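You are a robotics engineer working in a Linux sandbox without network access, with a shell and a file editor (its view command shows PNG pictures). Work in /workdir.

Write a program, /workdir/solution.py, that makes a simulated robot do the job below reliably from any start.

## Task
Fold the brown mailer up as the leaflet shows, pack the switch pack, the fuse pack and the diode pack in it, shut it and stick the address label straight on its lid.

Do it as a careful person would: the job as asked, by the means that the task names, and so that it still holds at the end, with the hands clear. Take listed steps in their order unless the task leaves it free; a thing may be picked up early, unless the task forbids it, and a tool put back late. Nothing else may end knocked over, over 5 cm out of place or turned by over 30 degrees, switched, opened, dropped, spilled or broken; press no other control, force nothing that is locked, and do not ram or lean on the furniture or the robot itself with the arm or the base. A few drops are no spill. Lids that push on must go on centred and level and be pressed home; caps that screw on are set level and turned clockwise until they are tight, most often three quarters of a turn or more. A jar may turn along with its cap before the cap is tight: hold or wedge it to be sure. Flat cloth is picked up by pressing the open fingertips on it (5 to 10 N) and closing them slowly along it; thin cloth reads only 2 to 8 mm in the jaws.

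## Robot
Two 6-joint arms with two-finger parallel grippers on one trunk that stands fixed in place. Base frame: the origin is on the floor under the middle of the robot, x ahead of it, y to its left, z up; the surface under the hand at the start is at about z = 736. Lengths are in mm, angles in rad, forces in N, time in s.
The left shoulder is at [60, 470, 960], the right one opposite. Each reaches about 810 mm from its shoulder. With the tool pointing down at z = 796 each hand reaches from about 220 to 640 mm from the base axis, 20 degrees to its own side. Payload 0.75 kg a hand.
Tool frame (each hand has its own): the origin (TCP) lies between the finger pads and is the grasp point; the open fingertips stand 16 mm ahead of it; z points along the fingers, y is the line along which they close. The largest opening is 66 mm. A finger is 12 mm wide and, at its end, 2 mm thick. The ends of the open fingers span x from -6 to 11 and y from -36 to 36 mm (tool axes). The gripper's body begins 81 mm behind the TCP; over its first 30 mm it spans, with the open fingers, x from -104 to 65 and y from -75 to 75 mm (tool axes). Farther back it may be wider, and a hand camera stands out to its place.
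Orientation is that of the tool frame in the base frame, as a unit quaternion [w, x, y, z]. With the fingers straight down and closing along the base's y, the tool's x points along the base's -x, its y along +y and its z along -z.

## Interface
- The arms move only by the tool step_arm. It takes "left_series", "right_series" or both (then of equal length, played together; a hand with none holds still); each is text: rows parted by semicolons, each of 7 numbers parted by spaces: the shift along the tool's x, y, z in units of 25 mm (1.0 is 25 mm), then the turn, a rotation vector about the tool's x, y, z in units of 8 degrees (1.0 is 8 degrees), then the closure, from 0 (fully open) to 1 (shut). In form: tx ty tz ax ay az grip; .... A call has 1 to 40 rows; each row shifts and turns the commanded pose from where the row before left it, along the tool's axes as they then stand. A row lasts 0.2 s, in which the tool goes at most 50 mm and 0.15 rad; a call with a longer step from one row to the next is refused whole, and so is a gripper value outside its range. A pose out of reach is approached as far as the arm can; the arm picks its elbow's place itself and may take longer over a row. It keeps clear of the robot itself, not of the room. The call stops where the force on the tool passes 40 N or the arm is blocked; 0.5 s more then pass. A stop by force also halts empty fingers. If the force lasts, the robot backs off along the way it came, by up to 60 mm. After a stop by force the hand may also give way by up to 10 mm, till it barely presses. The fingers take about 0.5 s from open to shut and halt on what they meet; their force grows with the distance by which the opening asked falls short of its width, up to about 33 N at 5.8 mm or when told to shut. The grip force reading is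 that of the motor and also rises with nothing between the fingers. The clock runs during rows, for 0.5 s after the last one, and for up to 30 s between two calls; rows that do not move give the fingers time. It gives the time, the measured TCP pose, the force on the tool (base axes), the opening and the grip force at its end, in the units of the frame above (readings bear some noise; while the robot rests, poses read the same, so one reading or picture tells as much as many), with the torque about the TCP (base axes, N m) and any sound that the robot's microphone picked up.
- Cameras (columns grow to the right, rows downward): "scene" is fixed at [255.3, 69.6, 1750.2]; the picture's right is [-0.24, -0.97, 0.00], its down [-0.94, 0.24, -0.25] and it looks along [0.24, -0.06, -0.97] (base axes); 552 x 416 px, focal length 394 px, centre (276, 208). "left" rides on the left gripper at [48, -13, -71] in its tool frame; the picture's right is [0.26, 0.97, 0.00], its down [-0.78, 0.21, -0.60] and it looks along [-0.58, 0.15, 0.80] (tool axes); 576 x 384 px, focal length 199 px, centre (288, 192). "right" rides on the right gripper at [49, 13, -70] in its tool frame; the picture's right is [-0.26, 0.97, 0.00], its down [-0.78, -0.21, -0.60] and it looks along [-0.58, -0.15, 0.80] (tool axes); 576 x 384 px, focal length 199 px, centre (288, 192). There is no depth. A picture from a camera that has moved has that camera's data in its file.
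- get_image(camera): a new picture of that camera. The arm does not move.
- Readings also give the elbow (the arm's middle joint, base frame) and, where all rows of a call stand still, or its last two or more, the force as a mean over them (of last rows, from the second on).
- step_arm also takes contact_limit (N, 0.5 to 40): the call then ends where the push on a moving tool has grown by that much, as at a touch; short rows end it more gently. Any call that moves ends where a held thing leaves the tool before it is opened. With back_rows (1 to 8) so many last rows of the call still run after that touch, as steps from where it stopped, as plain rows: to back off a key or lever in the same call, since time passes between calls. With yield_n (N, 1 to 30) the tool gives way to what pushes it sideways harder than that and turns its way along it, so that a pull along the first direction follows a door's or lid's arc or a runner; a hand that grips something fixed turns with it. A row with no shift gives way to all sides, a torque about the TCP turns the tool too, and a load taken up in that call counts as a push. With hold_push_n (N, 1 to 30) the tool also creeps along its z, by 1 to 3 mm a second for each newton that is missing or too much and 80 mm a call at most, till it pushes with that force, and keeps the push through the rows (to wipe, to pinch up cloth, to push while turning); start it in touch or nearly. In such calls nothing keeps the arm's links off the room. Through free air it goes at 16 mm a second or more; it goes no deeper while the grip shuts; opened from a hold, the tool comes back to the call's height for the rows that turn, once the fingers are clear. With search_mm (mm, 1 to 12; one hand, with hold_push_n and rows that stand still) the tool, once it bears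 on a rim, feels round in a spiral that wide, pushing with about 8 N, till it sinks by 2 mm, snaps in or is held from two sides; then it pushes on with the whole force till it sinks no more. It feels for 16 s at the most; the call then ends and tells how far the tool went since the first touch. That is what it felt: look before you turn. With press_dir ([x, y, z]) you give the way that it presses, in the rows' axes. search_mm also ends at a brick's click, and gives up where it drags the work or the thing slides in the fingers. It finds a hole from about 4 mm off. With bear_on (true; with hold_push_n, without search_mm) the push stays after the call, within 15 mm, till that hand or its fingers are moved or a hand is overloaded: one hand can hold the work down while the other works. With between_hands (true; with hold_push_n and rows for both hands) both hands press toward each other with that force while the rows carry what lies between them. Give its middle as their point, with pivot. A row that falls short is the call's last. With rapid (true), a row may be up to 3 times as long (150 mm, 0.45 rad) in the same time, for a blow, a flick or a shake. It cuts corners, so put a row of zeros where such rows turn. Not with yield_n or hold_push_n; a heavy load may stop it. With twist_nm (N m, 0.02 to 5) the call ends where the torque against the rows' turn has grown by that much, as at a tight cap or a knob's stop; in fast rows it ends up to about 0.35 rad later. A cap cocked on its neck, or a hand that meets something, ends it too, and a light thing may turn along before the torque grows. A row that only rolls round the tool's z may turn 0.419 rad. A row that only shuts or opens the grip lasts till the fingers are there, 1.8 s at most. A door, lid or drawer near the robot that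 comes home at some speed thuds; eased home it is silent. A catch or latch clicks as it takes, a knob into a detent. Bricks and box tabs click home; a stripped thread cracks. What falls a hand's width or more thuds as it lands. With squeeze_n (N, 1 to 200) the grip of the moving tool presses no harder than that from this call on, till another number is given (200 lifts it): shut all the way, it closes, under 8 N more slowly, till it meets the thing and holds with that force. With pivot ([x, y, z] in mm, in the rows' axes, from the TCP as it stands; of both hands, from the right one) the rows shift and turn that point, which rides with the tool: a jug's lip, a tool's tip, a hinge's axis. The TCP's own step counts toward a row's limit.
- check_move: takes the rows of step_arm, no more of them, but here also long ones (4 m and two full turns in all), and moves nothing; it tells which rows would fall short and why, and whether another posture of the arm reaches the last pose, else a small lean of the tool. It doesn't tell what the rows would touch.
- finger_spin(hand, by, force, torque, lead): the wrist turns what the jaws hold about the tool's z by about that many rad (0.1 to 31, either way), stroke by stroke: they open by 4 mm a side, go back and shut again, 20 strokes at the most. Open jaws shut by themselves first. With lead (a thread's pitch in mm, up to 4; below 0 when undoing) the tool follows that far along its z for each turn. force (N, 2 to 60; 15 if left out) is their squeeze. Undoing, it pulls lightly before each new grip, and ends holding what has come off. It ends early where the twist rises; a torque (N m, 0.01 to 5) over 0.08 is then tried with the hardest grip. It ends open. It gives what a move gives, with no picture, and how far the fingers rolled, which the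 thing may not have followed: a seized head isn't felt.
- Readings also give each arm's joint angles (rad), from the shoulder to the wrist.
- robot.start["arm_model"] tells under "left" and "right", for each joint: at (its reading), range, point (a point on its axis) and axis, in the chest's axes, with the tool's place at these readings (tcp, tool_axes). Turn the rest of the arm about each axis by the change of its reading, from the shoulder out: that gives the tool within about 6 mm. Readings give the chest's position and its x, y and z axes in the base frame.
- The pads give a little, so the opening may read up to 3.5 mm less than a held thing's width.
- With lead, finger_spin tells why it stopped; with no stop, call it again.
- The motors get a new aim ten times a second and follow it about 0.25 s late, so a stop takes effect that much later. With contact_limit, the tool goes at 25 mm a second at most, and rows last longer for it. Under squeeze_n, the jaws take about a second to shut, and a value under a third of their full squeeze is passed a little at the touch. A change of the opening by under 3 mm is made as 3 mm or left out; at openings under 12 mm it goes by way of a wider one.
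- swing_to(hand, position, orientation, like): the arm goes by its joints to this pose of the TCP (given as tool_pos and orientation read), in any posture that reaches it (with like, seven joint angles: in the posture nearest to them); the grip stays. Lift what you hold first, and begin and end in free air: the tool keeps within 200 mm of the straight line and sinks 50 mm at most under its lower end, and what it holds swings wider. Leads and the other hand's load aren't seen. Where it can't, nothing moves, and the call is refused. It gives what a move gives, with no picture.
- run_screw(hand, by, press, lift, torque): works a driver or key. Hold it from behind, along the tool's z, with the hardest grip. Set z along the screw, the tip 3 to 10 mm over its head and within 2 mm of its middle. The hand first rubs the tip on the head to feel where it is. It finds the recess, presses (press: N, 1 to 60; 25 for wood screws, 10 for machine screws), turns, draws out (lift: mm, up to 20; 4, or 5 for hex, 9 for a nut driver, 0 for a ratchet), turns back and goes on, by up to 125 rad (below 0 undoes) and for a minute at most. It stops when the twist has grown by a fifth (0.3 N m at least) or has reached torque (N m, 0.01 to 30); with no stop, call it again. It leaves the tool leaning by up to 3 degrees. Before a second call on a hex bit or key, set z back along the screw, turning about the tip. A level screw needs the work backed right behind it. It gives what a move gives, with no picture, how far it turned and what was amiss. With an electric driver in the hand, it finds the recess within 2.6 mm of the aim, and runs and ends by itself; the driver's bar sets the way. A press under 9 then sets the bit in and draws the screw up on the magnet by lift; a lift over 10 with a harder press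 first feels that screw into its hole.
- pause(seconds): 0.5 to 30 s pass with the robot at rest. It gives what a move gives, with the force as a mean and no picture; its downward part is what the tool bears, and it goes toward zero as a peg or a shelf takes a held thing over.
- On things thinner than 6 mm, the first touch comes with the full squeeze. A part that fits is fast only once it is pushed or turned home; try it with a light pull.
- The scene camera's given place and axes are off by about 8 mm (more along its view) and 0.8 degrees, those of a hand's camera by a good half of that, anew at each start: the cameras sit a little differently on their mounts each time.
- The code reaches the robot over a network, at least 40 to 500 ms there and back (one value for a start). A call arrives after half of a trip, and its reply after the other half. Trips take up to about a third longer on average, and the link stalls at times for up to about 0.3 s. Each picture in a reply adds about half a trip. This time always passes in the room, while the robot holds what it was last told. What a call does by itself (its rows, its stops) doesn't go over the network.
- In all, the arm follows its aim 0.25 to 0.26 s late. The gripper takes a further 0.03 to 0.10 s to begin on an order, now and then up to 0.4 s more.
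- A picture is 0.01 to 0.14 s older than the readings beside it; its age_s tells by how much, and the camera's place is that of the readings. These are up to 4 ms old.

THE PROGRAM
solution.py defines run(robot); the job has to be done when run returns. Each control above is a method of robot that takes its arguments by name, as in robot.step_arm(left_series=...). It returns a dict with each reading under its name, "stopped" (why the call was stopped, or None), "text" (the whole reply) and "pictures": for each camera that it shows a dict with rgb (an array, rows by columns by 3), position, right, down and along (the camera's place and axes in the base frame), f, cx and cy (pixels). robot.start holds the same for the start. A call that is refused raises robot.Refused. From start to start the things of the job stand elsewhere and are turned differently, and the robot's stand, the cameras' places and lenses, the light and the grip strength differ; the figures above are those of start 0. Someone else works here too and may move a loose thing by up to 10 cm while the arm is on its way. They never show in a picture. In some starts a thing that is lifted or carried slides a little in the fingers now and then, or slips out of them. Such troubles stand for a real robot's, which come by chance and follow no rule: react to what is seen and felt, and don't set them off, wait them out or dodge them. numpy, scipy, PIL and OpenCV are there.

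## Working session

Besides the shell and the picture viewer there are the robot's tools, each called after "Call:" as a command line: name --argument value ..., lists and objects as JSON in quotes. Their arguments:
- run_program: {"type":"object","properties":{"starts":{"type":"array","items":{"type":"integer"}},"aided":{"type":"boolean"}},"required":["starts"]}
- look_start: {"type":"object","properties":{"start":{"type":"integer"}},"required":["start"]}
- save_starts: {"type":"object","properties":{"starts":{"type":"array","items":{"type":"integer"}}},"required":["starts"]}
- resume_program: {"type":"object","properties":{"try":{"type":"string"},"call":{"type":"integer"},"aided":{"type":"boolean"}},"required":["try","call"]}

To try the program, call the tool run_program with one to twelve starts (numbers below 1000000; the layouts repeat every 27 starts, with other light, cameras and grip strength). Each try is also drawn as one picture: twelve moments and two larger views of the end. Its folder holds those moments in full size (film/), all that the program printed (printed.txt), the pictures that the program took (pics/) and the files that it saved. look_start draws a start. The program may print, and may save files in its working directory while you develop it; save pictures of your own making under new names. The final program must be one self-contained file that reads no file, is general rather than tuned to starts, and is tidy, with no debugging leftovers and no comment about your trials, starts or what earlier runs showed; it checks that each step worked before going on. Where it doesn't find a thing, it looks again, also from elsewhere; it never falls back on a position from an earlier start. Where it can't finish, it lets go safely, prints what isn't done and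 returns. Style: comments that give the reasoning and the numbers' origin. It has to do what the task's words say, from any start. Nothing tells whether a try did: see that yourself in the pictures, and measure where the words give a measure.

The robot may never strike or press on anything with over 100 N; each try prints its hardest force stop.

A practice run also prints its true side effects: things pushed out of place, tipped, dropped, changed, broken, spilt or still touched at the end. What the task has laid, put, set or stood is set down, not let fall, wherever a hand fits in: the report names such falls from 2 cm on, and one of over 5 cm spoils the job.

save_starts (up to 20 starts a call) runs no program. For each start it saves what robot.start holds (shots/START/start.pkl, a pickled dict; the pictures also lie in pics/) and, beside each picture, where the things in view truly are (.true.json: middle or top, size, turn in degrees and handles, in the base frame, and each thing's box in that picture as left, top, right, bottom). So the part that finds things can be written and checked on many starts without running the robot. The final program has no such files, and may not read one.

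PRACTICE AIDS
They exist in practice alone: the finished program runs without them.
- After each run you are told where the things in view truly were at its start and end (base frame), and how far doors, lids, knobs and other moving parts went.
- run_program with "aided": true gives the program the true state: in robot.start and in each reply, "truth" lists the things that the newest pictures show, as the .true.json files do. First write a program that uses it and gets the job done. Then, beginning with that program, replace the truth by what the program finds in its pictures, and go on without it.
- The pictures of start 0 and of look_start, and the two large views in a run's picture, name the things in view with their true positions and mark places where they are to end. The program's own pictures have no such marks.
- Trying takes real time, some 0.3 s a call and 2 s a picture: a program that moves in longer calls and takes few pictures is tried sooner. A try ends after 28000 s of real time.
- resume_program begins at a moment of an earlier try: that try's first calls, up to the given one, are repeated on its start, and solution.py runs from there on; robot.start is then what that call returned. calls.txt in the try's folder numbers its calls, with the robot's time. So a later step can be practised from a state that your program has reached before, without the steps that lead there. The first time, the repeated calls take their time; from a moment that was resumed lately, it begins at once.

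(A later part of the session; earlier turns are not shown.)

```bash
cd /workdir && python3 - <<'E'
import gzip,pickle
from PIL import Image
st=pickle.load(gzip.open('runs/170_start232/state_51.gz'))
print({k:(v['centre'],v['yaw']) for k,v in st['truth'].items() if 'pack' in k})
ims=[Image.open(f'runs/169_start232/pics/{n}_scene.png').crop((200,230,360,370)).resize((400,350),Image.LANCZOS) for n in ('614','625','646')]
o=Image.new('RGB',(1200,350)); [o.paste(i,(400*k,0)) for k,i in enumerate(ims)]; o.save('/tmp/v232.png')
E
cat dev/x_calonly.py; cat dev/resume.txt; ls runs | tail -12; sed -n 1,244p src/60_bench.py
```

```text
{'switch pack': ([301.0, 149.0, 743.0], 66.0), 'fuse pack': ([230.0, 44.0, 743.0], -117.0), 'diode pack': ([398.0, 102.0, 743.0], 146.0)}
def main(robot):
    b=begin(robot,Job)
161_start195/state_224
169_start231
169_start232
169_start233
169_start234
169_start235
169_start236
170_start231
170_start232
171_start231
172_start231
173_start231
174_start231
# ---------------------------------------------------------------------------
# The bench: knowing where things are, and getting about among them
# ---------------------------------------------------------------------------

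# How large the errors in Arm.set_errors are expected to be, from the robot's description.
ERROR_SIZES = np.repeat([0.03, 0.03, 0.008, 4.0, 0.005, 3.0], 3)
# An arm's joint readings, its camera's pose in the blank's frame, and the weights of that pose's errors.
Sighting = namedtuple('Sighting', 'arm reading camera weight')


class Bench:
    def __init__(self, robot):
        self.rig = Rig(robot)
        self.random = np.random.default_rng(0)
        self.mailer = self.room = None
        self.things = {}  # the poses of the label and the packs, as long as they lie about
        self.wanted = None  # the one of them that is being fetched
        self.cleared = False  # whether the packs have been moved out of the mailer's way
        self.put_aside = {}  # the y at which packs have been set down to that end
        self.cramped = None  # the last task for which there was no place
        self.delivered = set()
        self.centred = False  # whether the packs have been seen to leave room for the lid's wings
        self.label = None  # the label's pose in the mailer's frame, once it lies on the lid
        self.latched = set()  # the sides whose tabs have clicked home

    @property
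    def shape(self):
        """The mailer in its own frame.  Slight bends spring back, so what seems to lie almost flat does lie flat."""
        angles = self.mailer.angles
        return Mailer(angles={raised: angles[raised] for name in NAMES if abs(angles[name]) > 9
                              for raised in carried_by(name)})

    # Getting about

    def clearance(self, arm, joints, gap, other_balls):
        """By posture, the arm's gaps to the mailer, the table, the other things, the other arm and the trunk."""
        balls = arm.balls(joints, gap)
        return np.stack([(self.mailer.distance(balls[..., :3]) - balls[..., 3]).min(-1),
                         (balls[..., 2] - balls[..., 3]).min(-1) - self.rig.table_z, self.room.clearance(balls),
                         balls_apart(balls, other_balls), 3 * trunk_gap(arm.shoulder, arm.tool(joints))], -1)

    def route(self, arm, goal, gap, other_balls, wanted=30.0):
        """A path to the goal that keeps clear of everything, or None.  The fingers move in the middle of it.
        Detours lift the arm at the shoulder near either end and, failing that, stray at random."""
        lift = -np.eye(6)[1]
        detours = [[]] + [[arm.q + a * lift, goal + b * lift] for a, b in
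                          sorted(itertools.product((0.0, 0.12, 0.3, 0.55), repeat=2), key=sum)[1:]]
        stray = self.random.normal(size=(120, 3, 6)) * [0.2, 0.1, 0.25, 0.2, 0.2, 0.2]
        detours += [[arm.q + a + 0.15 * lift, (arm.q + goal) / 2 + b + 0.5 * lift, goal + c + 0.15 * lift]
                    for a, b, c in stray]
        best = (np.inf, None)
        for detour in detours:
            stops = [arm.q, *(np.clip(q, JOINT_LOW, JOINT_HIGH) for q in detour), goal]
            joints = np.concatenate([[arm.q]] + [joint_line(a, b) for a, b in zip(stops, stops[1:])])
            gaps = np.interp(np.linspace(0, 1, len(joints)), (0.2, 0.6), (arm.gap, gap))
            fine, fine_gaps = np.split(ndimage.zoom(np.c_[joints, gaps], (3, 1), order=1, mode='nearest'), [6], 1)
            clear = self.clearance(arm, fine, fine_gaps[:, 0], other_balls)
            # Near its ends the route cannot be much clearer than they are.
            way = np.r_[0, np.cumsum(norm(np.diff(arm.tool(fine)[:, :3, 3], axis=0)))][:, None]
            needed = np.minimum(wanted, np.minimum(clear[0] + 0.15 * way, clear[-1] + 0.15 * (way[-1] - way)))
            lack = (needed - clear).max()
            if lack < best[0] and np.all(clear > (clear[[0, -1]] - 2).min(0, initial=8)):
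                best = (lack, Path(arm, [Row(q, g, NO_PUSH) for q, g in zip(joints[1:], gaps[1:])]))
                if lack < 3:
                    break
        return best[1]

    def travel(self, goals, wanted=30.0):
        """Bring one or both arms to their goals, each given as (joints, opening)."""
        goals = {arm: (q, arm.gap if arm.load else gap) for arm, (q, gap) in goals.items()}
        for order in itertools.permutations(goals):
            standing = {arm: arm.balls(arm.q, arm.gap) for arm in self.rig.arms}
            paths = []
            for arm in order:
                standing[arm] = arm.balls(*goals[arm])
                if balls_apart(*standing.values()) < 0:
                    break
                path = self.route(arm, *goals[arm], standing[self.rig.other(arm)], wanted)
                if not path:
                    break
                arm.trim = np.zeros(6)  # it belonged to the old posture
                paths.append(path.wait())
            else:
                steps = np.arange(max(len(path.rows) for path in paths))
                swept = [path.arm.balls(np.array([row.q for row in path.rows]).take(steps, 0, mode='clip'), OPEN)
                         for path in paths]
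                for together in [paths] if balls_apart(swept[0], swept[-1]).min() > 25 else zip(paths):
                    self.rig.move(*together)
                for path in paths:
                    if len(path.rows) > 4:
                        path.arm.learn()
                return
        raise Setback('there is no clear way for the arms')

    def deploy(self, goals):
        """The same, but an arm without a goal is parked."""
        self.travel({arm: goals.get(arm, arm.parked) for arm in self.rig.arms})

    def park(self, *arms):
        self.travel({arm: arm.parked for arm in arms or self.rig.arms})

    def viewpoints(self, arm, target, distances, clear=40.0, elevations=(40, 88)):
        """Random postures in which the hand's camera has the target in the part
        of its picture that the fingers leave free."""
        count = 1500
        axes = leaning(*self.random.uniform([0, elevations[0], 0], [360, elevations[1], 360], (count, 3)).T)
        aim = turn(X, self.random.uniform(-25, -5, count)) @ turn(Y, self.random.uniform(-15, 15, count))
        camera = shift(target) @ axes @ shift(np.outer(self.random.uniform(*distances, count), -Z)) @ aim
        joints = arm.solve(camera @ inverse(arm.mount))
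        joints = joints[(joint_margin(joints) > 0.1) & (abs(joints[:, 3]) < 1.6)]
        other = self.rig.other(arm)
        return joints[self.clearance(arm, joints, OPEN, other.balls(other.q, other.gap)).min(-1) > clear]

    # Finding things

    def survey(self, view):
        """Find the packs, the label and the obstacles in a scene picture taken with the arms parked."""
        self.things = {name: spot_loose(view, name, self.rig.table_z)[1] for name in LOOKS}
        self.room = Room(view, self.mailer, self.things)

    def calibrate(self):
        """The flat blank is a target of known shape.  Pictures of it from many postures
        give each arm's errors, the table's height and the scene camera's true pose."""
        rig = self.rig
        scene = rig.view()
        score, self.mailer = search(scene, Mailer(shift([450, -130, rig.table_z])), 300, range(0, 360, 4))
        if score < 0.6:
            raise Setback('the blank is not in sight')
        self.survey(scene)
        sightings = self.sight_blank(rig.left) + self.sight_blank(rig.right)
        scene = rig.view()
        _, now = search(scene, self.mailer, 130, yaw_of(self.mailer.pose) + np.arange(-40, 41, 4))
        if norm(now.corners('lid') - self.mailer.corners('lid')).max() > 20:
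            raise Setback('the blank has been moved')
        self.mailer = Mailer(self.fit_arms(sightings))
        rig.table_z = self.mailer.pose[2, 3]
        self.locate_camera(scene, 40)
        rig.scene_pose = scene.pose = self.mailer.pose @ scene.pose
        self.survey(scene)

    def fit_arms(self, sightings):
        """Set the arms' errors so that the sightings agree, but for a few that may be false.
        Gives the blank's pose."""
        def misfit(x):
            for arm, errors in zip(self.rig.arms, x[4:].reshape(2, -1)):
                arm.set_errors(errors * ERROR_SIZES)
                arm.q = arm.joints()
            found = np.array([arm.tool(reading + arm.zero) @ arm.mount for arm, reading, _, _ in sightings])
            off = twist_of(inverse(lying(*x[:4]) @ [s.camera for s in sightings]) @ found)
            return np.r_[np.einsum('nij,nj->ni', [s.weight for s in sightings], off).ravel(), x[4:]]

        first = np.r_[self.mailer.pose[:3, 3], yaw_of(self.mailer.pose), np.zeros(2 * len(ERROR_SIZES))]
        for _ in range(5):
            best = optimize.least_squares(misfit, first, loss='soft_l1', f_scale=2.0).x
            errors = norm(misfit(best)[:6 * len(sightings)].reshape(-1, 6))
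            if errors.max() < 8:
                return lying(*best[:4])
            del sightings[errors.argmax()]
        misfit(first)
        raise Setback('the pictures of the blank do not agree')

    def locate_camera(self, view, spread):
        """Give the view its pose in the flat blank's frame."""
        _, seen = search(view, self.mailer, spread, yaw_of(self.mailer.pose) + np.arange(-10, 11, 2))
        view.pose = inverse(seen.pose) @ view.pose
        return fit_camera(view, Mailer())

    def sight_blank(self, arm, count=11):
        """Sightings from postures that lie far apart."""
        postures = np.concatenate([self.viewpoints(arm, apply(self.mailer.pose, [x, y, 0]), (170, 330), 70, (30, 88))
                                   for x, y in ((0, 0), (0, 140), (-80, 40), (80, 40))])
        chosen = [arm.q]
        for _ in range(count):
            apart = norm((postures[:, None] - chosen) * [3, 3, 3, 1.2, 1.5, 0.6]).min(1)
            chosen.append(postures[apart.argmax()])
        sightings, chosen = [], chosen[1:]
        while chosen:
            self.travel({arm: (chosen.pop(np.argmin(norm(np.array(chosen) - arm.q))), OPEN)}, wanted=60)
            view = self.rig.view(arm)
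            information, fitting = self.locate_camera(view, 70)
            if fitting > 70:
                # The encoders' steps alone leave 1.5 mrad and 0.4 mm.
                doubt = np.linalg.inv(information) + np.diag(np.repeat([0.0015, 0.4], 3) ** 2)
                weight = np.linalg.cholesky(np.linalg.inv(doubt)).T
                sightings.append(Sighting(arm, arm.joints() - arm.zero, view.pose, weight))
        self.park(arm)
        if len(sightings) < 6:
            raise Setback(f'the {arm.name} camera saw too little of the blank')
        return sightings

    def look(self, *arms, guesses=(), **hinges):
        """Bring the mailer and the loose packs up to date from the scene camera and these
        arms' cameras.  Gives how well the pictures bear the mailer's shape out."""
        for arm in self.rig.arms:
            arm.foot = arm.usual_foot
        views = [self.rig.view(arm) for arm in (None, *arms)]
        self.mailer, fit = read_mailer(views, guesses or [self.mailer], **hinges)
        # What is left of an arm's errors in this posture shows in how far its camera had to give.
        for arm, view in zip(arms, views[1:]):
            arm.foot = view.pose @ inverse(arm.tool() @ arm.mount) @ arm.foot
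        for name in PACKS.keys() & self.things.keys():
            score, pose = spot(views[0], name, ON_TABLE, self.things[name][:3, 3], 140, range(0, 180, 10), 3)
            if score > SURE_ANYWHERE[name]:
                self.things[name] = pose
        self.room.put_packs(self.things, self.wanted)
        return fit

    def aim_at(self, arm, names):
        """Bring a hand's camera to a place nearby that shows these panels well.  Tells whether there is one."""
        cut = np.isin(NAMES, sum(map(carried_by, names), []))[EDGE_PANEL] & (EDGE_HINGE < 0)
        rim = apply(self.mailer.frames[EDGE_PANEL], EDGE_POINT - EDGE_NORMAL)[cut]
        postures = self.viewpoints(arm, rim.mean(0), (190, 340), 60, (35, 70))
        if arm.load or not len(postures):
            return False
        eyes = (arm.tool(postures) @ arm.mount)[:, :3, 3]
        hidden = np.array([(self.mailer.cast(eye, rim)[1] < -3).mean() for eye in eyes])
        costs = norm(postures - arm.q) + 4 * hidden + norm(eyes - rim.mean(0)) / 200
        self.travel({arm: (postures[costs.argmin()], OPEN)})
        return True

    def held_square(self):
        """The hinges that are held by sides that have clicked and are seen to be rolled in."""
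        return {name: 90 for side in self.latched if self.mailer.slope(f'{side} inner wall') > 235
                for name in held_by(side)}

    def inspect(self, outcome, thorough=False):
        """See how far these hinges have got toward the outcome.
        A thorough look takes none of the others for granted."""
        self.latched |= {side for side in SIDES if self.rig.clicks and f'{side} inner wall' in outcome}
        self.rig.clicks, square = 0, self.held_square()
        mailer = self.mailer = self.mailer.bent(square)
        guesses = [mailer.bent({name: share * angle + (1 - share) * mailer.angles[name]
                                for name, angle in outcome.items()})
                   for share in ((1, 0, 0.5) if outcome else [0])]
        free = [name for name in NAMES if name not in square and not name.endswith('inner wall')]
        worked, others = ([name for name in free if (name in outcome) == wanted] for wanted in (True, False))
        self.mailer, shown = guesses[thorough and bool(outcome)], list(outcome) or NAMES
        middle = self.mailer.corners(shown[0]).mean(0)
        arms = sorted(self.rig.arms, key=lambda arm: -norm(arm.tool()[:3, 3] - middle))
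        arms = [arm for arm in arms if self.aim_at(arm, shown)]
        fit = self.look(*arms, guesses=guesses, worked=worked, others=others if thorough else creased(mailer, others),
                        doubt=ANY_ANGLE if thorough else 20)
        self.mailer = self.mailer.bent(self.held_square())
        return fit
```

View /tmp/v232.png

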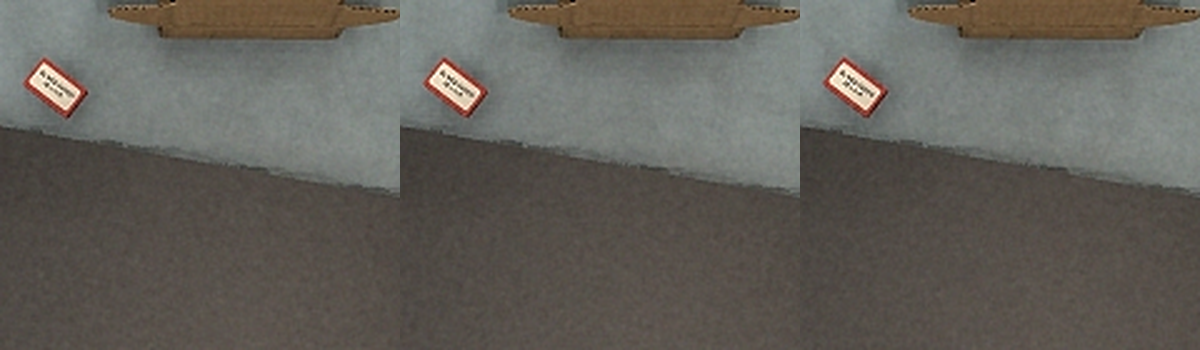

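```bash
cd /workdir && python3 - <<'E'
import re
p='src/75_packing.py'; s=open(p).read()
s=s.replace('''def any_grips():
    """Across the pack, leaning far along it or a little to its side."""
    ways = grips([(0, 0, -10)], range(0, 360, 90), (55, 65, 75, 85), range(0, 360, 90))''','''def any_grips(along=(0,)):
    """Across the pack, at these distances from its middle, leaning far along it or a little to its side."""
    ways = grips([(x, 0, -10) for x in along], range(0, 360, 90), (55, 65, 75, 85), range(0, 360, 90))''')
open(p,'w').write(s)
p='src/80_fetching.py'; s=open(p).read()
s=s.replace("taking(name, task.strokes[0].ways), taking(name, any_grips())","taking(name, task.strokes[0].ways), taking(name, any_grips((-14, 0, 14)))")
open(p,'w').write(s)
E
cat > dev/x_draw.py <<'E'
def main(robot):
    b=begin(robot,Job); name='fuse pack'
    tp=lambda n=name:SPY.truth and (SPY.truth[n]['centre'],SPY.truth[n]['yaw'])
    b.clear_middle(['switch pack']); b.park(); b.look(); b.want(name); log('before',tp())
    parts=b.new_place(name,pressing(NOWHERE, [PACK_HEIGHT * Z], push=-9 * Z), taking(name, any_grips()), 50, 0)
    a=parts[0].arm; log(wstr(parts[0]),ps(parts[0].anchor),ps(parts[1].anchor))
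    mv=Rig.move
    def m(s,*p):
        mv(s,*p); log('tip',apply(a.tool(),TIP),'cmd',apply(a.tool(a.q),TIP),'F',a.reading('wrist_force'),tp())
    Rig.move=m; b.draw_out(name,*parts); Rig.move=mv; log('after',tp())
    if norm(b.things[name][:2,3]-parts[0].anchor[:2,3])<10:
        parts=b.new_place(name,taking(name,any_grips((-14,0,14))),taking(name,pack_grips()),60,360); log(wstr(parts[0]),ps(parts[1].anchor))
        b.carry_over(name,*parts); b.park(); b.look(); log('carried',tp())
E
./go.sh x_draw 170_start232/state_51
```

```text
61 158s before ([230.0, 44.0, 743.0], -117.0)
61 158s L@[0,0,16] az-60 el54 r90 f0 (228.0,45.0)/60.0 (274.4,72.6)/60.0
62 162s tip [238.5  45.  792.1] cmd [238.5  45.  792.1] F [0. 0. 0.] ([230.0, 44.0, 743.0], -117.0)
63 164s tip [238.5  45.  792.1] cmd [238.5  45.  792.1] F [0. 0. 0.] ([230.0, 44.0, 743.0], -117.0)
64 166s tip [226.8  45.  757. ] cmd [226.8  45.  757. ] F [0. 0. 0.] ([230.0, 44.0, 743.0], -117.0)
65 167s tip [226.8  45.  751. ] cmd [226.8  45.  751. ] F [0. 0. 0.] ([230.0, 44.0, 743.0], -117.0)
66 168s tip [226.8  45.  751. ] cmd [226.8  45.  751. ] F [0. 0. 0.] ([230.0, 44.0, 743.0], -117.0)
67 172s tip [273.2  72.6 751. ] cmd [273.2  72.6 751. ] F [0. 0. 0.] ([230.0, 44.0, 743.0], -117.0)
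68 174s tip [285.   72.6 792.1] cmd [285.   72.6 792.1] F [0. 0. 0.] ([230.0, 44.0, 743.0], -117.0)
69 178s tip [ 326.9  469.4 1013.3] cmd [ 326.9  469.4 1013.3] F [0. 0. 0.] ([230.0, 44.0, 743.0], -117.0)
69 178s after ([230.0, 44.0, 743.0], -117.0)
```

Call:
resume_program --try "170_start232" --call 51 --aided true

```text
start 232: the program crashed; ended at 192 s after 24 calls; force stops 0; side effects: none; picture: runs/175_start232/film.png
truly, at the start (base frame, mm): brown mailer middle [319.0, -172.0, 736.0], turned -93.0 degrees; switch pack middle [301.0, 149.0, 743.0], turned 66.0 degrees; brown mailer inside top [323.0, -172.0, 738.0], turned -93.0 degrees; fuse pack middle [230.0, 44.0, 743.0], turned -117.0 degrees; diode pack middle [398.0, 102.0, 743.0], turned 146.0 degrees; address label middle [481.0, 137.0, 810.0], turned -115.0 degrees; label feeder middle [535.0, 112.0, 772.0], turned -115.0 degrees; brown mailer back wall middle [402.0, -176.0, 736.0], turned to -0.0 degrees (shut 90.0, open 0.0); brown mailer lid middle [483.0, -181.0, 736.0], turned to -0.0 degrees (shut 90.0, open 0.0); brown mailer right back ear middle [394.0, -279.0, 736.0], turned to 0.0 degrees (shut 90.0, open 0.0); brown mailer left back ear middle [406.0, -74.0, 736.0], turned to 0.0 degrees (shut 90.0, open 0.0); brown mailer left inner wall middle [330.0, 12.0, 736.0], turned to -0.0 degrees (shut 90.0, open 0.0); brown mailer right outer wall middle [312.0, -286.0, 736.0], turned to -0.0 degrees (shut 90.0, open 0.0); brown mailer left outer wall middle [326.0, -57.0, 736.0], turned to -0.0 degrees (shut 90.0, open 0.0); brown mailer right lid wing middle [477.0, -276.0, 736.0], turned to 0.0 degrees (shut 90.0, open 0.0); brown mailer left lid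 wing middle [489.0, -86.0, 736.0], turned to 0.0 degrees (shut 90.0, open 0.0)
truly, at the end (base frame, mm): brown mailer middle [319.0, -172.0, 736.0], turned -93.0 degrees; switch pack middle [261.0, 221.0, 743.0], turned 20.0 degrees; brown mailer inside top [323.0, -172.0, 738.0], turned -93.0 degrees; fuse pack middle [270.0, 68.0, 743.0], turned -117.0 degrees; diode pack middle [398.0, 102.0, 743.0], turned 146.0 degrees; address label middle [481.0, 137.0, 810.0], turned -115.0 degrees; thumb screw middle [332.0, -620.0, 793.0], turned -96.0 degrees; case cover middle [336.0, -723.0, 794.0], turned -96.0 degrees; thumb screw middle [317.0, -761.0, 793.0], turned -96.0 degrees; grip clip middle [387.0, -692.0, 778.0], turned -96.0 degrees; torch body middle [336.0, -723.0, 771.0], turned -96.0 degrees; brown mailer right inner wall middle [308.0, -355.0, 736.0], turned to -0.0 degrees (shut 90.0, open 0.0); leaflet middle [623.0, -759.0, 867.0], turned -96.0 degrees; scrap tray middle [177.0, -903.0, 747.0], turned -96.0 degrees; brown mailer right wall top middle [310.0, -321.0, 736.0], turned to -0.0 degrees (shut 90.0, open 0.0); dead battery middle [375.0, -930.0, 750.0], turned -90.0 degrees
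truly, parts that move: brown mailer back wall turns from 90 (shut) to 0 (open) degrees: -0 at the start, -0 to -0 on the way, -0 at the end; brown mailer lid turns from 90 (shut) to 0 (open) degrees: -0 at the start, -0 to -0 on the way, -0 at the end; brown mailer right back ear turns from 90 (shut) to 0 (open) degrees: 0 at the start, 0 to 0 on the way, 0 at the end; brown mailer left back ear turns from 90 (shut) to 0 (open) degrees: 0 at the start, 0 to 0 on the way, 0 at the end; brown mailer left inner wall turns from 90 (shut) to 0 (open) degrees: -0 at the start, -0 to -0 on the way, -0 at the end; brown mailer right outer wall turns from 90 (shut) to 0 (open) degrees: -0 at the start, -0 to -0 on the way, -0 at the end; brown mailer left outer wall turns from 90 (shut) to 0 (open) degrees: -0 at the start, -0 to -0 on the way, -0 at the end; brown mailer right lid wing turns from 90 (shut) to 0 (open) degrees: 0 at the start, 0 to 0 on the way, 0 at the end
test
```

```bash
cd /workdir && cat runs/175_start232/log.txt | cut -c1-200
```

```text
66 167s look 0 fit145 (315.9,-170.7)/-93.5  | 
66 167s before ([230.0, 44.0, 743.0], -117.0)
66 167s L@[0,0,16] az-60 el54 r90 f0 (228.0,45.0)/60.0 (274.4,72.6)/60.0
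67 174s tip [239.3  45.1 789.9] cmd [238.5  45.  792.1] F [-7.6 10.6  3.6] ([230.0, 44.0, 743.0], -117.0)
68 176s tip [238.1  44.7 790. ] cmd [238.5  45.  792.1] F [-4.7  7.6  2.4] ([230.0, 44.0, 743.0], -117.0)
69 177s tip [227.1  44.3 758.6] cmd [226.8  45.  757. ] F [ 3.3 -3.3  3.8] ([230.0, 44.0, 743.0], -117.0)
70 179s tip [226.3  45.9 750.6] cmd [226.8  45.  751. ] F [-3.7  5.5  8.1] ([230.0, 44.0, 743.0], -117.0)
71 181s tip [226.3  45.9 750.6] cmd [226.8  45.  750.6] F [-3.5  5.   9.5] ([230.0, 44.0, 743.0], -117.0)
72 184s tip [268.2  71.6 750.8] cmd [273.2  72.6 751. ] F [-12.8   8.1   8.8] ([270.0, 68.0, 743.0], -117.0)
73 186s tip [280.2  70.8 789.9] cmd [280.   71.5 792. ] F [-0.7  1.6 -5.9] ([270.0, 68.0, 743.0], -117.0)
74 191s tip [ 327.8  467.9 1012.7] cmd [ 326.9  469.4 1013.3] F [10.3 -0.2  5.1] ([270.0, 68.0, 743.0], -117.0)
75 191s look 0 fit144 (316.3,-170.8)/-93.5  | 
75 191s after ([270.0, 68.0, 743.0], -117.0)
```

```bash
cd /workdir && ls runs/169_start232/film; sed -n 596,660p runs/169_start232/calls.txt | awk '{printf "%s:%s%s ", $1,$2,substr($4,1,1)}'; tail -1 runs/169_start232/calls.txt; ls runs/169_start232/pics | grep png | tail -62 | tr '\n' ' ' | sed 's/.png//g'
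```

```text
00_0s.png
01_428s.png
02_793s.png
03_991s.png
04_1177s.png
05_1331s.png
06_1477s.png
07_1592s.png
08_1677s.png
09_1737s.png
10_1820s.png
11_1881s.png
596:1372.8s 597:1373.3g 598:1379.8s 599:1381.3s 600:1382.7s 601:1384.4s 602:1385.8s 603:1387.7s 604:1389.0s 605:1392.0s 606:1394.4s 607:1398.8s 608:1399.2g 609:1406.0s 610:1407.6s 611:1409.4s 612:1410.7s 613:1412.7s 614:1414.0s 615:1417.0s 616:1419.3s 617:1423.7s 618:1424.2g 619:1425.2g 620:1426.2g 621:1428.3s 622:1428.7g 623:1435.8s 624:1437.4s 625:1439.1s 626:1440.5s 627:1442.4s 628:1443.8s 629:1446.8s 630:1449.1s 631:1453.5s 632:1454.0g 633:1464.1s 634:1464.5g 635:1465.2g 636:1467.3s 637:1469.5s 638:1473.9s 639:1477.0s 640:1477.5g 641:1478.1g 642:1486.1s 643:1487.6s 644:1489.4s 645:1490.8s 646:1492.7s 647:1494.0s 648:1497.0s 649:1499.4s 650:1504.6s 651:1505.0g 652:1512.0s 653:1513.5s 654:1515.3s 655:1516.6s 656:1517.9s 657:1519.9s 658:1521.2s 659:1524.1s 660:1526.5s 815 1880.9 s step_arm
550_left 556_scene 557_right 566_scene 567_left 568_right 570_scene 571_right 572_left 577_scene 578_right 589_scene 590_left 591_right 593_left 600_scene 601_left 606_left 608_scene 609_right 614_scene 615_right 625_scene 636_scene 646_scene 647_left 648_right 650_scene 660_scene 662_scene 663_right 668_scene 669_right 679_scene 690_scene 691_left 692_right 694_scene 707_scene 718_scene 728_scene 729_left 730_right 732_scene 742_scene 754_scene 764_scene 765_left 766_right 768_scene 779_scene 789_scene 800_scene 801_left 802_right 804_scene 815_scene 825_scene 838_scene 839_left 840_right 842_scene 
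```

```bash
cd /workdir && python3 - <<'E'
from PIL import Image
ims=[Image.open(f'runs/169_start232/film/{n}.png') for n in ('07_1592s','08_1677s','09_1737s','10_1820s')]
print(ims[0].size); w,h=ims[0].size; s=600/w
o=Image.new('RGB',(1200,int(2*h*s))); [o.paste(i.resize((600,int(h*s))),(600*(k%2),int(h*s)*(k//2))) for k,i in enumerate(ims)]; o.save('/tmp/v232b.png')
E
```

```text
(640, 400)
```

View /tmp/v232b.png

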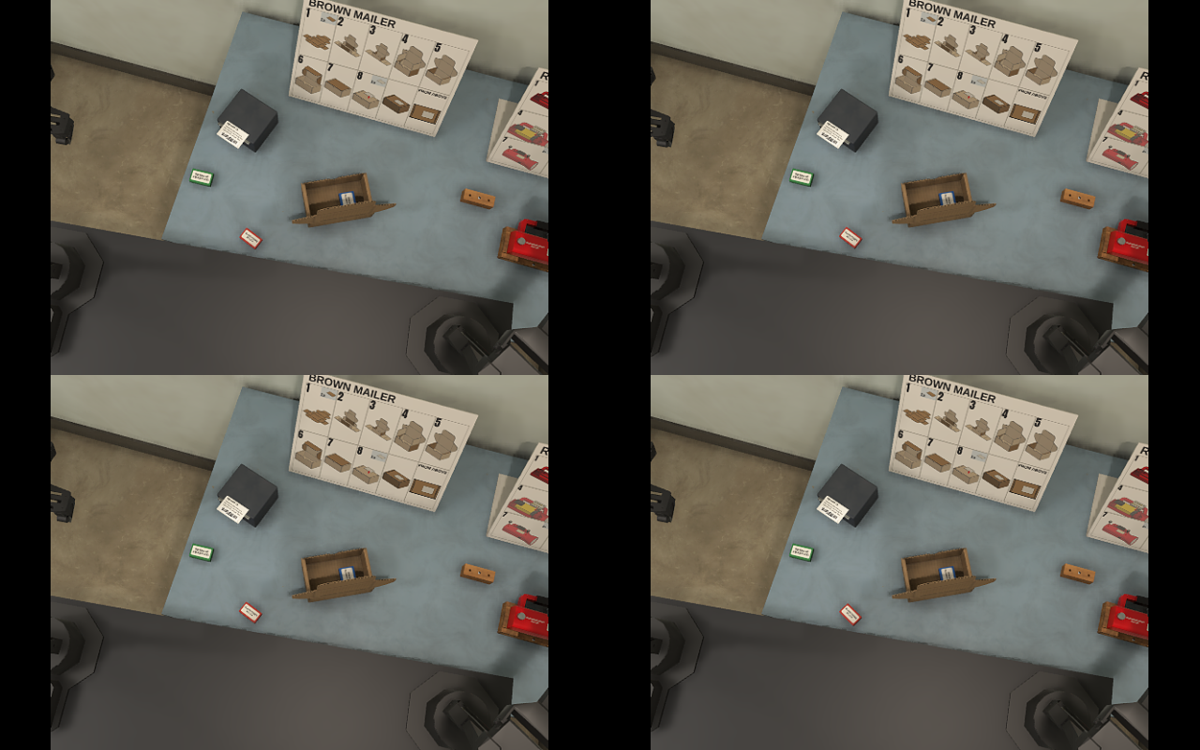

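```bash
cd /workdir; for r in 171 172 173 174; do echo == $r; head -c 1500 runs/${r}_start231/printed.txt; ls runs/${r}_start231; done; cat runs/169_start231/printed.txt; sed -n 655,712p runs/169_start231/calls.txt | awk '{printf "%s:%s%s ", $1,$2,substr($4,1,1)}'
```

```text
== 171
Traceback (most recent call last):
  File "solution.py", line 7, in run
    show(robot.get_image(camera='scene'))
    ~~~~^^^^^^^^^^^^^^^^^^^^^^^^^^^^^^^^^
  File "solution.py", line 3, in show
    print(k, r[k+'_tool_pos'], r[k+'_orientation'], r[k+'_joint angles'], r[k+'_wrist_force'], r[k+'_gripper_width'])
             ~^^^^^^^^^^^^^^^
KeyError: 'left_tool_pos'
calls.txt
film
film.png
pics
printed.txt
solution.py
== 172
Traceback (most recent call last):
  File "solution.py", line 7, in run
    show(robot.get_image(camera='scene'))
    ~~~~^^^^^^^^^^^^^^^^^^^^^^^^^^^^^^^^^
  File "solution.py", line 3, in show
    print(k, r[k+'_tool_pos'], r[k+'_orientation'], r[k+'_joint angles'], r[k+'_wrist_force'], r[k+'_gripper_width'])
             ~^^^^^^^^^^^^^^^
KeyError: 'left_tool_pos'
calls.txt
film
film.png
pics
printed.txt
solution.py
== 173
Traceback (most recent call last):
  File "solution.py", line 7, in run
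    show(robot.get_image(camera='scene'))
    ~~~~^^^^^^^^^^^^^^^^^^^^^^^^^^^^^^^^^
  File "solution.py", line 3, in show
    print(k, r[k+'_tool_pos'], r[k+'_orientation'], r[k+'_joint angles'], r[k+'_wrist_force'], r[k+'_gripper_width'])
             ~^^^^^^^^^^^^^^^
KeyError: 'left_tool_pos'
calls.txt
film
film.png
pics
printed.txt
solution.py
== 174
Traceback (most recent call last):
  File "solution.py", line 7, in run
    show(robot.get_image(camera='scene'))
    ~~~~^^^^^^^^^^^^^^^^^^^^^^^^^^^^^^^^^
  File "solution.py", line 3, in show
    print(k, r[k+'_tool_pos'], r[k+'_orientation'], r[k+'_joint angles'], r[k+'_wrist_force'], r[k+'_gripper_width'])
             ~^^^^^^^^^^^^^^^
KeyError: 'left_tool_pos'
calls.txt
film
film.png
pics
printed.txt
solution.py
While trying to lay the label on: the right arm cannot follow a line.
While trying to lay the label on: the mailer has changed its shape.
While trying to lay the label on: there is no free place on the table where the arms can do this.
While trying to lay the label on: there is no free place on the table where the arms can do this.
While trying to lay the label on: there is no free place on the table where the arms can do this.
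While trying to lay the label on: there is no free place on the table where the arms can do this.
Giving up: 6 tries to lay the label on have failed.
While finishing: there is no clear way for the arms.
Not done: lay the label on, press the label down.
655:1257.2s 656:1258.8s 657:1260.4s 658:1263.2s 659:1263.3g 660:1263.3g 661:1263.4g 662:1286.5s 663:1287.7s 664:1289.0s 665:1290.0s 666:1291.0s 667:1292.3s 668:1294.9s 669:1296.9s 670:1311.3s 671:1313.5s 672:1313.6g 673:1313.9g 674:1314.3g 675:1315.8s 676:1317.0s 677:1318.0s 678:1319.8s 679:1322.3s 680:1328.3s 681:1329.5s 682:1330.5s 683:1331.8s 684:1332.8s 685:1333.8s 686:1334.7s 687:1335.7s 688:1337.3s 689:1338.2s 690:1341.2s 691:1343.2s 692:1349.2s 693:1349.2g 694:1354.2s 695:1354.4g 696:1354.5g 697:1363.3s 698:1363.3g 699:1363.4g 700:1364.9s 701:1365.9s 702:1367.3s 703:1368.2s 704:1369.8s 705:1370.8s 706:1372.2s 707:1372.2g 708:1372.3g 709:1374.6s 710:1374.7g 711:1374.7g 712:1381.1s 
```

```bash
cd /workdir && cat runs/174_start231/solution.py; for r in 171 172 173 174; do tail -n +9 runs/${r}_start231/printed.txt | head; ls runs/${r}_start231/pics; head -2 runs/${r}_start231/calls.txt; tail -1 runs/${r}_start231/calls.txt; done; ls runs/169_start231/pics | grep png | sed 's/.png//' | awk -F_ '$1>680' | tr '\n' ' '
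```

```text
def show(r):
    for k in ('left','right'):
        print(k, r[k+'_tool_pos'], r[k+'_orientation'], r[k+'_joint angles'], r[k+'_wrist_force'], r[k+'_gripper_width'])
    for t in r.get('truth') or []:
        if t['name'] in ('brown mailer','brown mailer lid','address label'): print({k:v for k,v in t.items() if k in('name','centre','yaw','tilt','now')})
def run(robot):
    show(robot.get_image(camera='scene'))
    if robot.start['time']>1370:
        robot.get_image(camera='left')
    raise SystemExit
  File "solution.py", line 3, in show
    print(k, r[k+'_tool_pos'], r[k+'_orientation'], r[k+'_joint angles'], r[k+'_wrist_force'], r[k+'_gripper_width'])
             ~^^^^^^^^^^^^^^^
KeyError: 'left_tool_pos'
718_right.json
718_right.png
719_scene.json
719_scene.png
1 0.8 s swing_to
2 1.6 s swing_to
662 1263.5 s get_image
  File "solution.py", line 3, in show
    print(k, r[k+'_tool_pos'], r[k+'_orientation'], r[k+'_joint angles'], r[k+'_wrist_force'], r[k+'_gripper_width'])
             ~^^^^^^^^^^^^^^^
KeyError: 'left_tool_pos'
750_scene.json
750_scene.png
1 0.8 s swing_to
2 1.6 s swing_to
690 1338.3 s get_image
  File "solution.py", line 3, in show
    print(k, r[k+'_tool_pos'], r[k+'_orientation'], r[k+'_joint angles'], r[k+'_wrist_force'], r[k+'_gripper_width'])
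             ~^^^^^^^^^^^^^^^
KeyError: 'left_tool_pos'
769_scene.json
769_scene.png
1 0.8 s swing_to
2 1.6 s swing_to
707 1372.2 s get_image
  File "solution.py", line 3, in show
    print(k, r[k+'_tool_pos'], r[k+'_orientation'], r[k+'_joint angles'], r[k+'_wrist_force'], r[k+'_gripper_width'])
             ~^^^^^^^^^^^^^^^
KeyError: 'left_tool_pos'
773_scene.json
773_scene.png
1 0.8 s swing_to
2 1.6 s swing_to
710 1374.7 s get_image
685_scene 686_left 687_right 698_scene 699_right 700_scene 719_scene 721_scene 722_left 724_scene 725_left 733_scene 734_left 736_scene 737_left 739_scene 740_scene 741_scene 743_scene 744_left 747_scene 748_scene 749_scene 751_scene 752_left 754_scene 755_scene 756_scene 758_scene 759_left 761_scene 763_scene 764_left 766_scene 768_scene 769_left 
```

```bash
cd /workdir && python3 build.py && cat > /tmp/a231.py <<'E'
import sys; sys.path.insert(0,'/workdir/dev'); from replay import *
np.set_printoptions(suppress=True,precision=2,linewidth=200)
b=bench('170_start231/state_51'); print({k:(v[:2,3].round(),round(float(yaw_of(v)))) for k,v in b.things.items()})
ref=bench('161_start195/state_224') if 0 else None
A={n:90 for n in NAMES if n!='bottom'}
b.mailer=Mailer(lying(380,-193,b.rig.table_z,-134),A); print(b.mailer.shut)
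origin=b.anchor('label'); lab=b.things['label']; b.things={}; b.room.put_packs({})
for a in b.rig.arms: a.load=None
arms=feed(b,'169_start231',685); print(b.look(*arms),show(b.mailer)); known=b.mailer
for a in b.rig.arms: a.foot=a.usual_foot
(arm,)=feed(b,'169_start231',698); T=arm.tool(); print(arm.joints())
task=stick_label(b.shape,taking('label',label_grips()).ways,None); st=task.strokes[0]
d=norm(twist_of(inverse(T)@known.pose@st.keys[0].tool)*[200,200,200,1,1,1]); w=d.argmin(); print(w,d[w],st.ways.follow[w],st.ways.spot[w],st.ways.cost[w],st.ways.finger[w])
for a in b.rig.arms:
    c=way_costs(b.room,a,st,known.pose[None])[0]; print(a.name,[(int(k),round(c[k],1)) for k in cheapest(c,10)])
arm.load=Load('label',some(st.ways,[w]),0,origin)
worker=Part(arm,st,w)
def rep():
    for k in b.keys(worker):
        q=arm.solve(k.tool); print(q,round(joint_margin(q),3),k.tool[:3,3])
rep()
feed(b,'169_start231',700); g0=st.ways.axes[w].copy(); print(b.gauge_label(worker)); s=st.ways.axes[w]@inverse(g0); print('slip',s[:3,3],np.degrees(twist_of(s)[:3]))
rep()
E
python3 /tmp/a231.py
```

```text
{'switch pack': (array([228., 294.]), 140), 'fuse pack': (array([372., 354.]), 110), 'diode pack': (array([294., 168.]), 50), 'label': (array([458., 160.]), -70)}
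True
494.977390226268 (379,-195)/-134 fw90 bw90 l90 t90 rbe90 rfe90 row90 rwt90 riw90 rw90 lbe90 lfe90 low90 lwt90 liw90 lw90
[ 0.34  1.06  1.08  0.76  1.89 -0.74]
28 9.384896326025178 180 [18. 16. 66.] 3.0004089792892157 -1
left [(5, np.float64(3.8))]
right [(22, np.float64(3.5)), (23, np.float64(3.6)), (24, np.float64(4.7)), (25, np.float64(4.7)), (20, np.float64(4.9)), (21, np.float64(4.9)), (28, np.float64(5.2)), (26, np.float64(5.7)), (18, np.float64(10.4))]
[ 0.34  1.04  1.1   0.73  1.85 -0.74] 0.253 [ 388.73 -218.51  863.58]
[ 0.34  1.08  1.1   0.73  1.82 -0.77] 0.28 [ 388.73 -218.51  843.58]
[ 0.34  1.1   1.09  0.72  1.8  -0.78] 0.267 [ 388.73 -218.51  831.58]
[ 0.34  1.11  1.09  0.72  1.8  -0.79] 0.255 [ 389.66 -219.4   827.12]
[ 0.33  1.13  1.08  0.72  1.8  -0.79] 0.244 [ 390.13 -219.86  822.4 ]
[ 0.33  1.14  1.08  0.72  1.79 -0.8 ] 0.232 [ 390.5  -220.22  817.49]
[ 0.34  1.12  1.09  0.72  1.79 -0.79] 0.251 [ 388.13 -217.93  823.67]
[ 0.3   1.19  0.95  0.71  1.87 -0.77] 0.184 [ 414.84 -231.59  823.67]
[ 0.24  1.23  0.7   0.72  2.06 -0.66] 0.038 [ 454.51 -251.87  866.37]
True
slip [-1.08 -1.07 -0.21] [7.29 0.1  3.04]
[ 0.33  1.12  1.01  0.78  1.97 -0.76] 0.133 [ 389.61 -218.79  862.84]
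[ 0.33  1.17  1.    0.77  1.94 -0.78] 0.156 [ 389.61 -218.79  842.84]
[ 0.33  1.19  1.    0.76  1.93 -0.8 ] 0.169 [ 389.61 -218.79  830.84]
[ 0.33  1.2   0.99  0.76  1.93 -0.8 ] 0.165 [ 390.68 -219.82  826.11]
[ 0.33  1.22  0.98  0.76  1.93 -0.81] 0.153 [ 391.26 -220.37  821.08]
[ 0.33  1.23  0.97  0.76  1.92 -0.81] 0.14 [ 391.67 -220.77  815.85]
[ 0.33  1.21  0.99  0.76  1.92 -0.8 ] 0.159 [ 389.85 -218.96  822.36]
[ 0.3   1.29  0.82  0.76  2.01 -0.76] 0.082 [ 417.12 -231.46  822.36]
[ 0.24  1.38  0.49  0.82  2.21 -0.61] -0.113 [ 459.75 -251.    859.71]
```

```bash
cd /workdir && grep -E "DELIVER [0-9]+ (label|dab)" runs/1[0-6]*/log.txt | grep -E " d( |$)" | cut -c1-170 | tail -20; echo; grep -E "DELIVER [0-9]+ label" runs/1[0-6]*/log.txt | wc -l; grep -h "While" runs/16[349]_*/printed.txt | sort | uniq -c | sort -rn
```

```text
runs/144_start113/log.txt:736 1398s DELIVER 697 label ERR707[ d60/0] d L@[-8,-10,62] az-145 el10 r271 f0 R@[18,16,64] az30 el68 r270 f0 seen[19, 7]/-7 [18,5,64]/-7/3

97
      5 While trying to roll the right side in: there is no free place on the table where the arms can do this.
      4 While trying to lay the label on: there is no free place on the table where the arms can do this.
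      2 While trying to roll the right side in: it has not worked.
      2 While trying to roll the right side in: a move was cut short (out of reach).
      2 While trying to press the right side home: it has not worked.
      2 While trying to pack the switch pack: the switch pack is not where it was.
      2 While trying to pack the fuse pack: the fuse pack is not where it was.
      2 While trying to lay the label on: the right arm cannot follow a line.
      2 While trying to lay the label on: the label is not on the lid.
      2 While trying to fold the right back ear: a move was cut short (stopped in row 7 (left hand): the force on the tool passed i).
      1 While trying to tip the blank up: it has not worked.
      1 While trying to pack the diode pack: the fingers have not closed squarely on the diode pack.
      1 While trying to make room: the switch pack is not where it was.
      1 While trying to make room: the fingers have not closed squarely on the switch pack.
      1 While trying to lay the label on: the mailer has changed its shape.
      1 While trying to lay the label on: the mailer does not get to where it can be worked on.
      1 While trying to fold the right wing: it has not worked.
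      1 While trying to fold the left wing: it has not worked.
      1 While trying to fold the back wall: the mailer has changed its shape.
      1 While trying to fold the back wall: a move was cut short (stopped in row 7 (left hand): the force on the tool passed i).
      1 While finishing: there is no clear way for the arms.
```

```bash
cd /workdir && python3 - <<'E'
from PIL import Image
import json
L=['725_left','734_left','737_left']
ims=[Image.open(f'runs/169_start231/pics/{n}.png').resize((432,288)) for n in L]+[Image.open(f'runs/169_start231/pics/{n}.png').crop((230,150,470,310)).resize((432,288),Image.LANCZOS) for n in ('724_scene','733_scene','736_scene')]
o=Image.new('RGB',(1296,576)); [o.paste(i,(432*(k%3),288*(k//3))) for k,i in enumerate(ims)]; o.save('/tmp/v231c.png')
E
```

```text
(no output)
```

View /tmp/v231c.png

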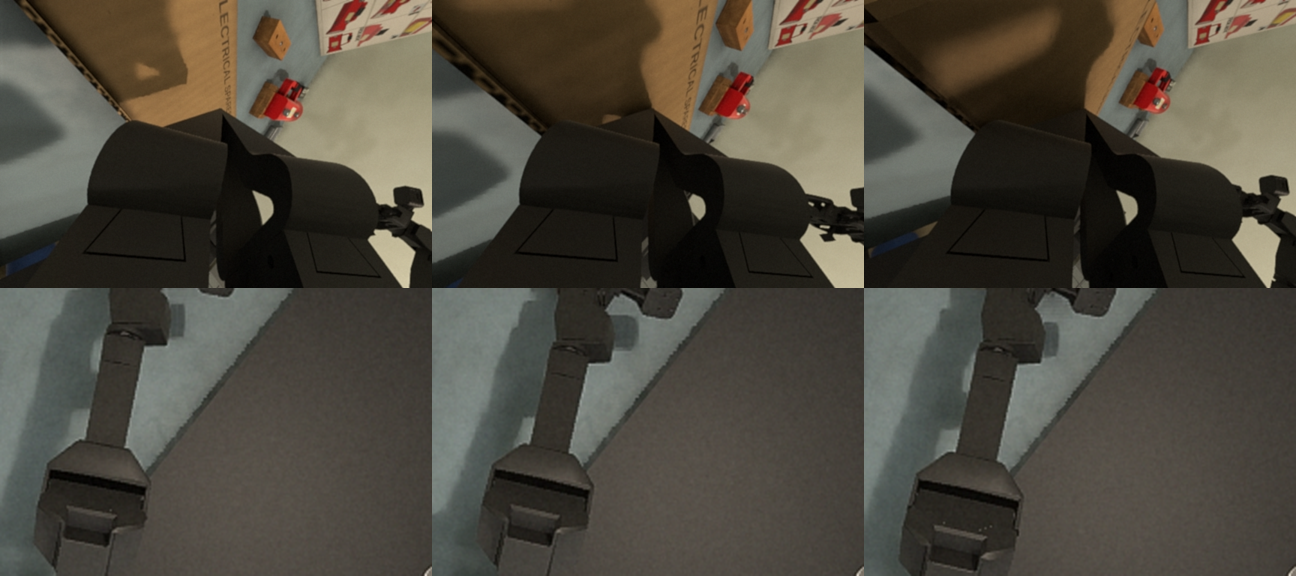

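```bash
cd /workdir && python3 - <<'E'
def sub(p,a,b):
    s=open(p).read(); assert s.count(a)==1,(p,a,s.count(a)); open(p,'w').write(s.replace(a,b))
p='src/80_fetching.py'
sub(p,'''        worker, presser = self.arrange(stick_label(self.shape, arm.load.grip, only(arm)))
''','''        # With one hand the shut box can only be slid by the middle of its lid, which is a last resort.
        worker, presser = self.arrange(stick_label(self.shape, arm.load.grip, only(arm)), bearable=20)
''')
sub(p,'''        if self.gauge_label(worker):
            self.apply_label(worker, presser)
''','''        retreat = self.keys(worker)[-1]  # this one is known to be within reach, however the label turns out to lie
        if self.gauge_label(worker):
            self.apply_label(worker, presser, retreat)
''')
sub(p,'''  # for planning another try
''','''  # for planning another try
            # Near the end of its reach the arm cannot make up for the label's droop as well.
            if min(joint_margin(worker.arm.solve(key.tool)) for key in self.keys(worker)[:-1]) < -0.03:
                worker.stroke.ways.axes[worker.way] = grip.axes[0]
''')
sub(p,'''    def apply_label(self, worker, presser):
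        """In the end the fingers shut again, which takes hold of a label that has come along."""
        self.take_hold(worker)
        keys = self.keys(worker)
''','''    def apply_label(self, worker, presser, retreat):
        """In the end the fingers shut again, which takes hold of a label that has come along."""
        keys = [*self.keys(worker)[:-1], retreat]
        self.path(worker, keys)  # any setback had better come before the glue touches
        self.take_hold(worker)
''')
sub(p,'''        for move, *how in ((self.carry_over, anyhow, suitable, 60, 360),
                           (self.draw_out, pressing(NOWHERE, [PACK_HEIGHT * Z], push=-9 * Z), anyhow, 50, 0)):
''','''        fingering = pressing(NOWHERE, [PACK_HEIGHT * Z], push=-9 * Z)
        # A pack that has not followed the fingertip is tried in other ways.
        fingering.ways.cost[:] += self.draws[name] * self.random.uniform(0, 1, len(fingering.ways.cost))
        for move, *how in ((self.carry_over, anyhow, suitable, 60, 360), (self.draw_out, fingering, anyhow, 50, 0)):
''')
sub(p,'''        arm = start.arm
        self.deploy({arm: (arm.solve(self.keys(start)[0].tool), 0)})
''','''        arm, self.draws[name] = start.arm, self.draws[name] + 1
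        arm.foot = arm.usual_foot  # a correction made at the mailer does not hold this far from it
        self.deploy({arm: (arm.solve(self.keys(start)[0].tool), 0)})
''')
sub('src/60_bench.py','''        self.cramped = None ''','''        self.draws = Counter()  # how often a fingertip has been set on each pack to slide it within reach
        self.cramped = None ''')
p='src/65_handling.py'
sub(p,'''    def arrange(self, task, later=(), together=0):
        """Slide the mailer, if need be, to where the task and later ones can be done."""''','''    def arrange(self, task, later=(), together=0, bearable=7):
        """Unless the task has a bearable cost here, slide the mailer to where it and later ones can be done."""''')
sub(p,'''cost < 7 and all(cast_task(room, arms, other, here)[0] < 7
                                                 for other''','''cost < bearable and all(cast_task(room, arms, other, here)[0] < bearable
                                                        for other''')
sub('dev/hooks.py',"b.put_aside={};","b.put_aside={}; b.draws=Counter();")
E
cat > dev/x_graft.py <<'E'
def graft(robot,f):
    global B
    import gzip
    st=pickle.load(gzip.open(f'/workdir/runs/{f}.gz')); B=b=Job.__new__(Job); b.rig=Rig.__new__(Rig); b.rig.robot=Spy(robot); b.rig.left,b.rig.right=b.rig.arms=[Arm.__new__(Arm) for _ in range(2)]
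    for a,d in zip(b.rig.arms,st['arms']): a.__dict__.update(d)
    b.rig.__dict__.update(st['rig']); b.room=Room.__new__(Room); b.room.__dict__.update(st['room']); b.__dict__.update(st['rest']); b.cramped=None; b.draws=Counter(); b.mailer=None
    b.rig.take(b.rig.robot.pause(seconds=0.5)); b.rig.resynchronise()
    for a in b.rig.arms: a.restart()
    return b
def main(robot):
    b=graft(robot,'170_start231/state_51')
    b.mailer=Mailer(lying(379,-195,b.rig.table_z,-134),{n:90 for n in NAMES if n!='bottom'})
    b.things={'label':b.things['label']}; b.delivered=set(PACKS); b.latched=set(SIDES); b.cleared=b.centred=True; b.want(None)
    b.park(); b.look()
    b.work(); b.finish(); log('DONE',tpk(b,'label'))
E
python3 build.py dev/aid.py dev/x_graft.py
```

```text
(no output)
```

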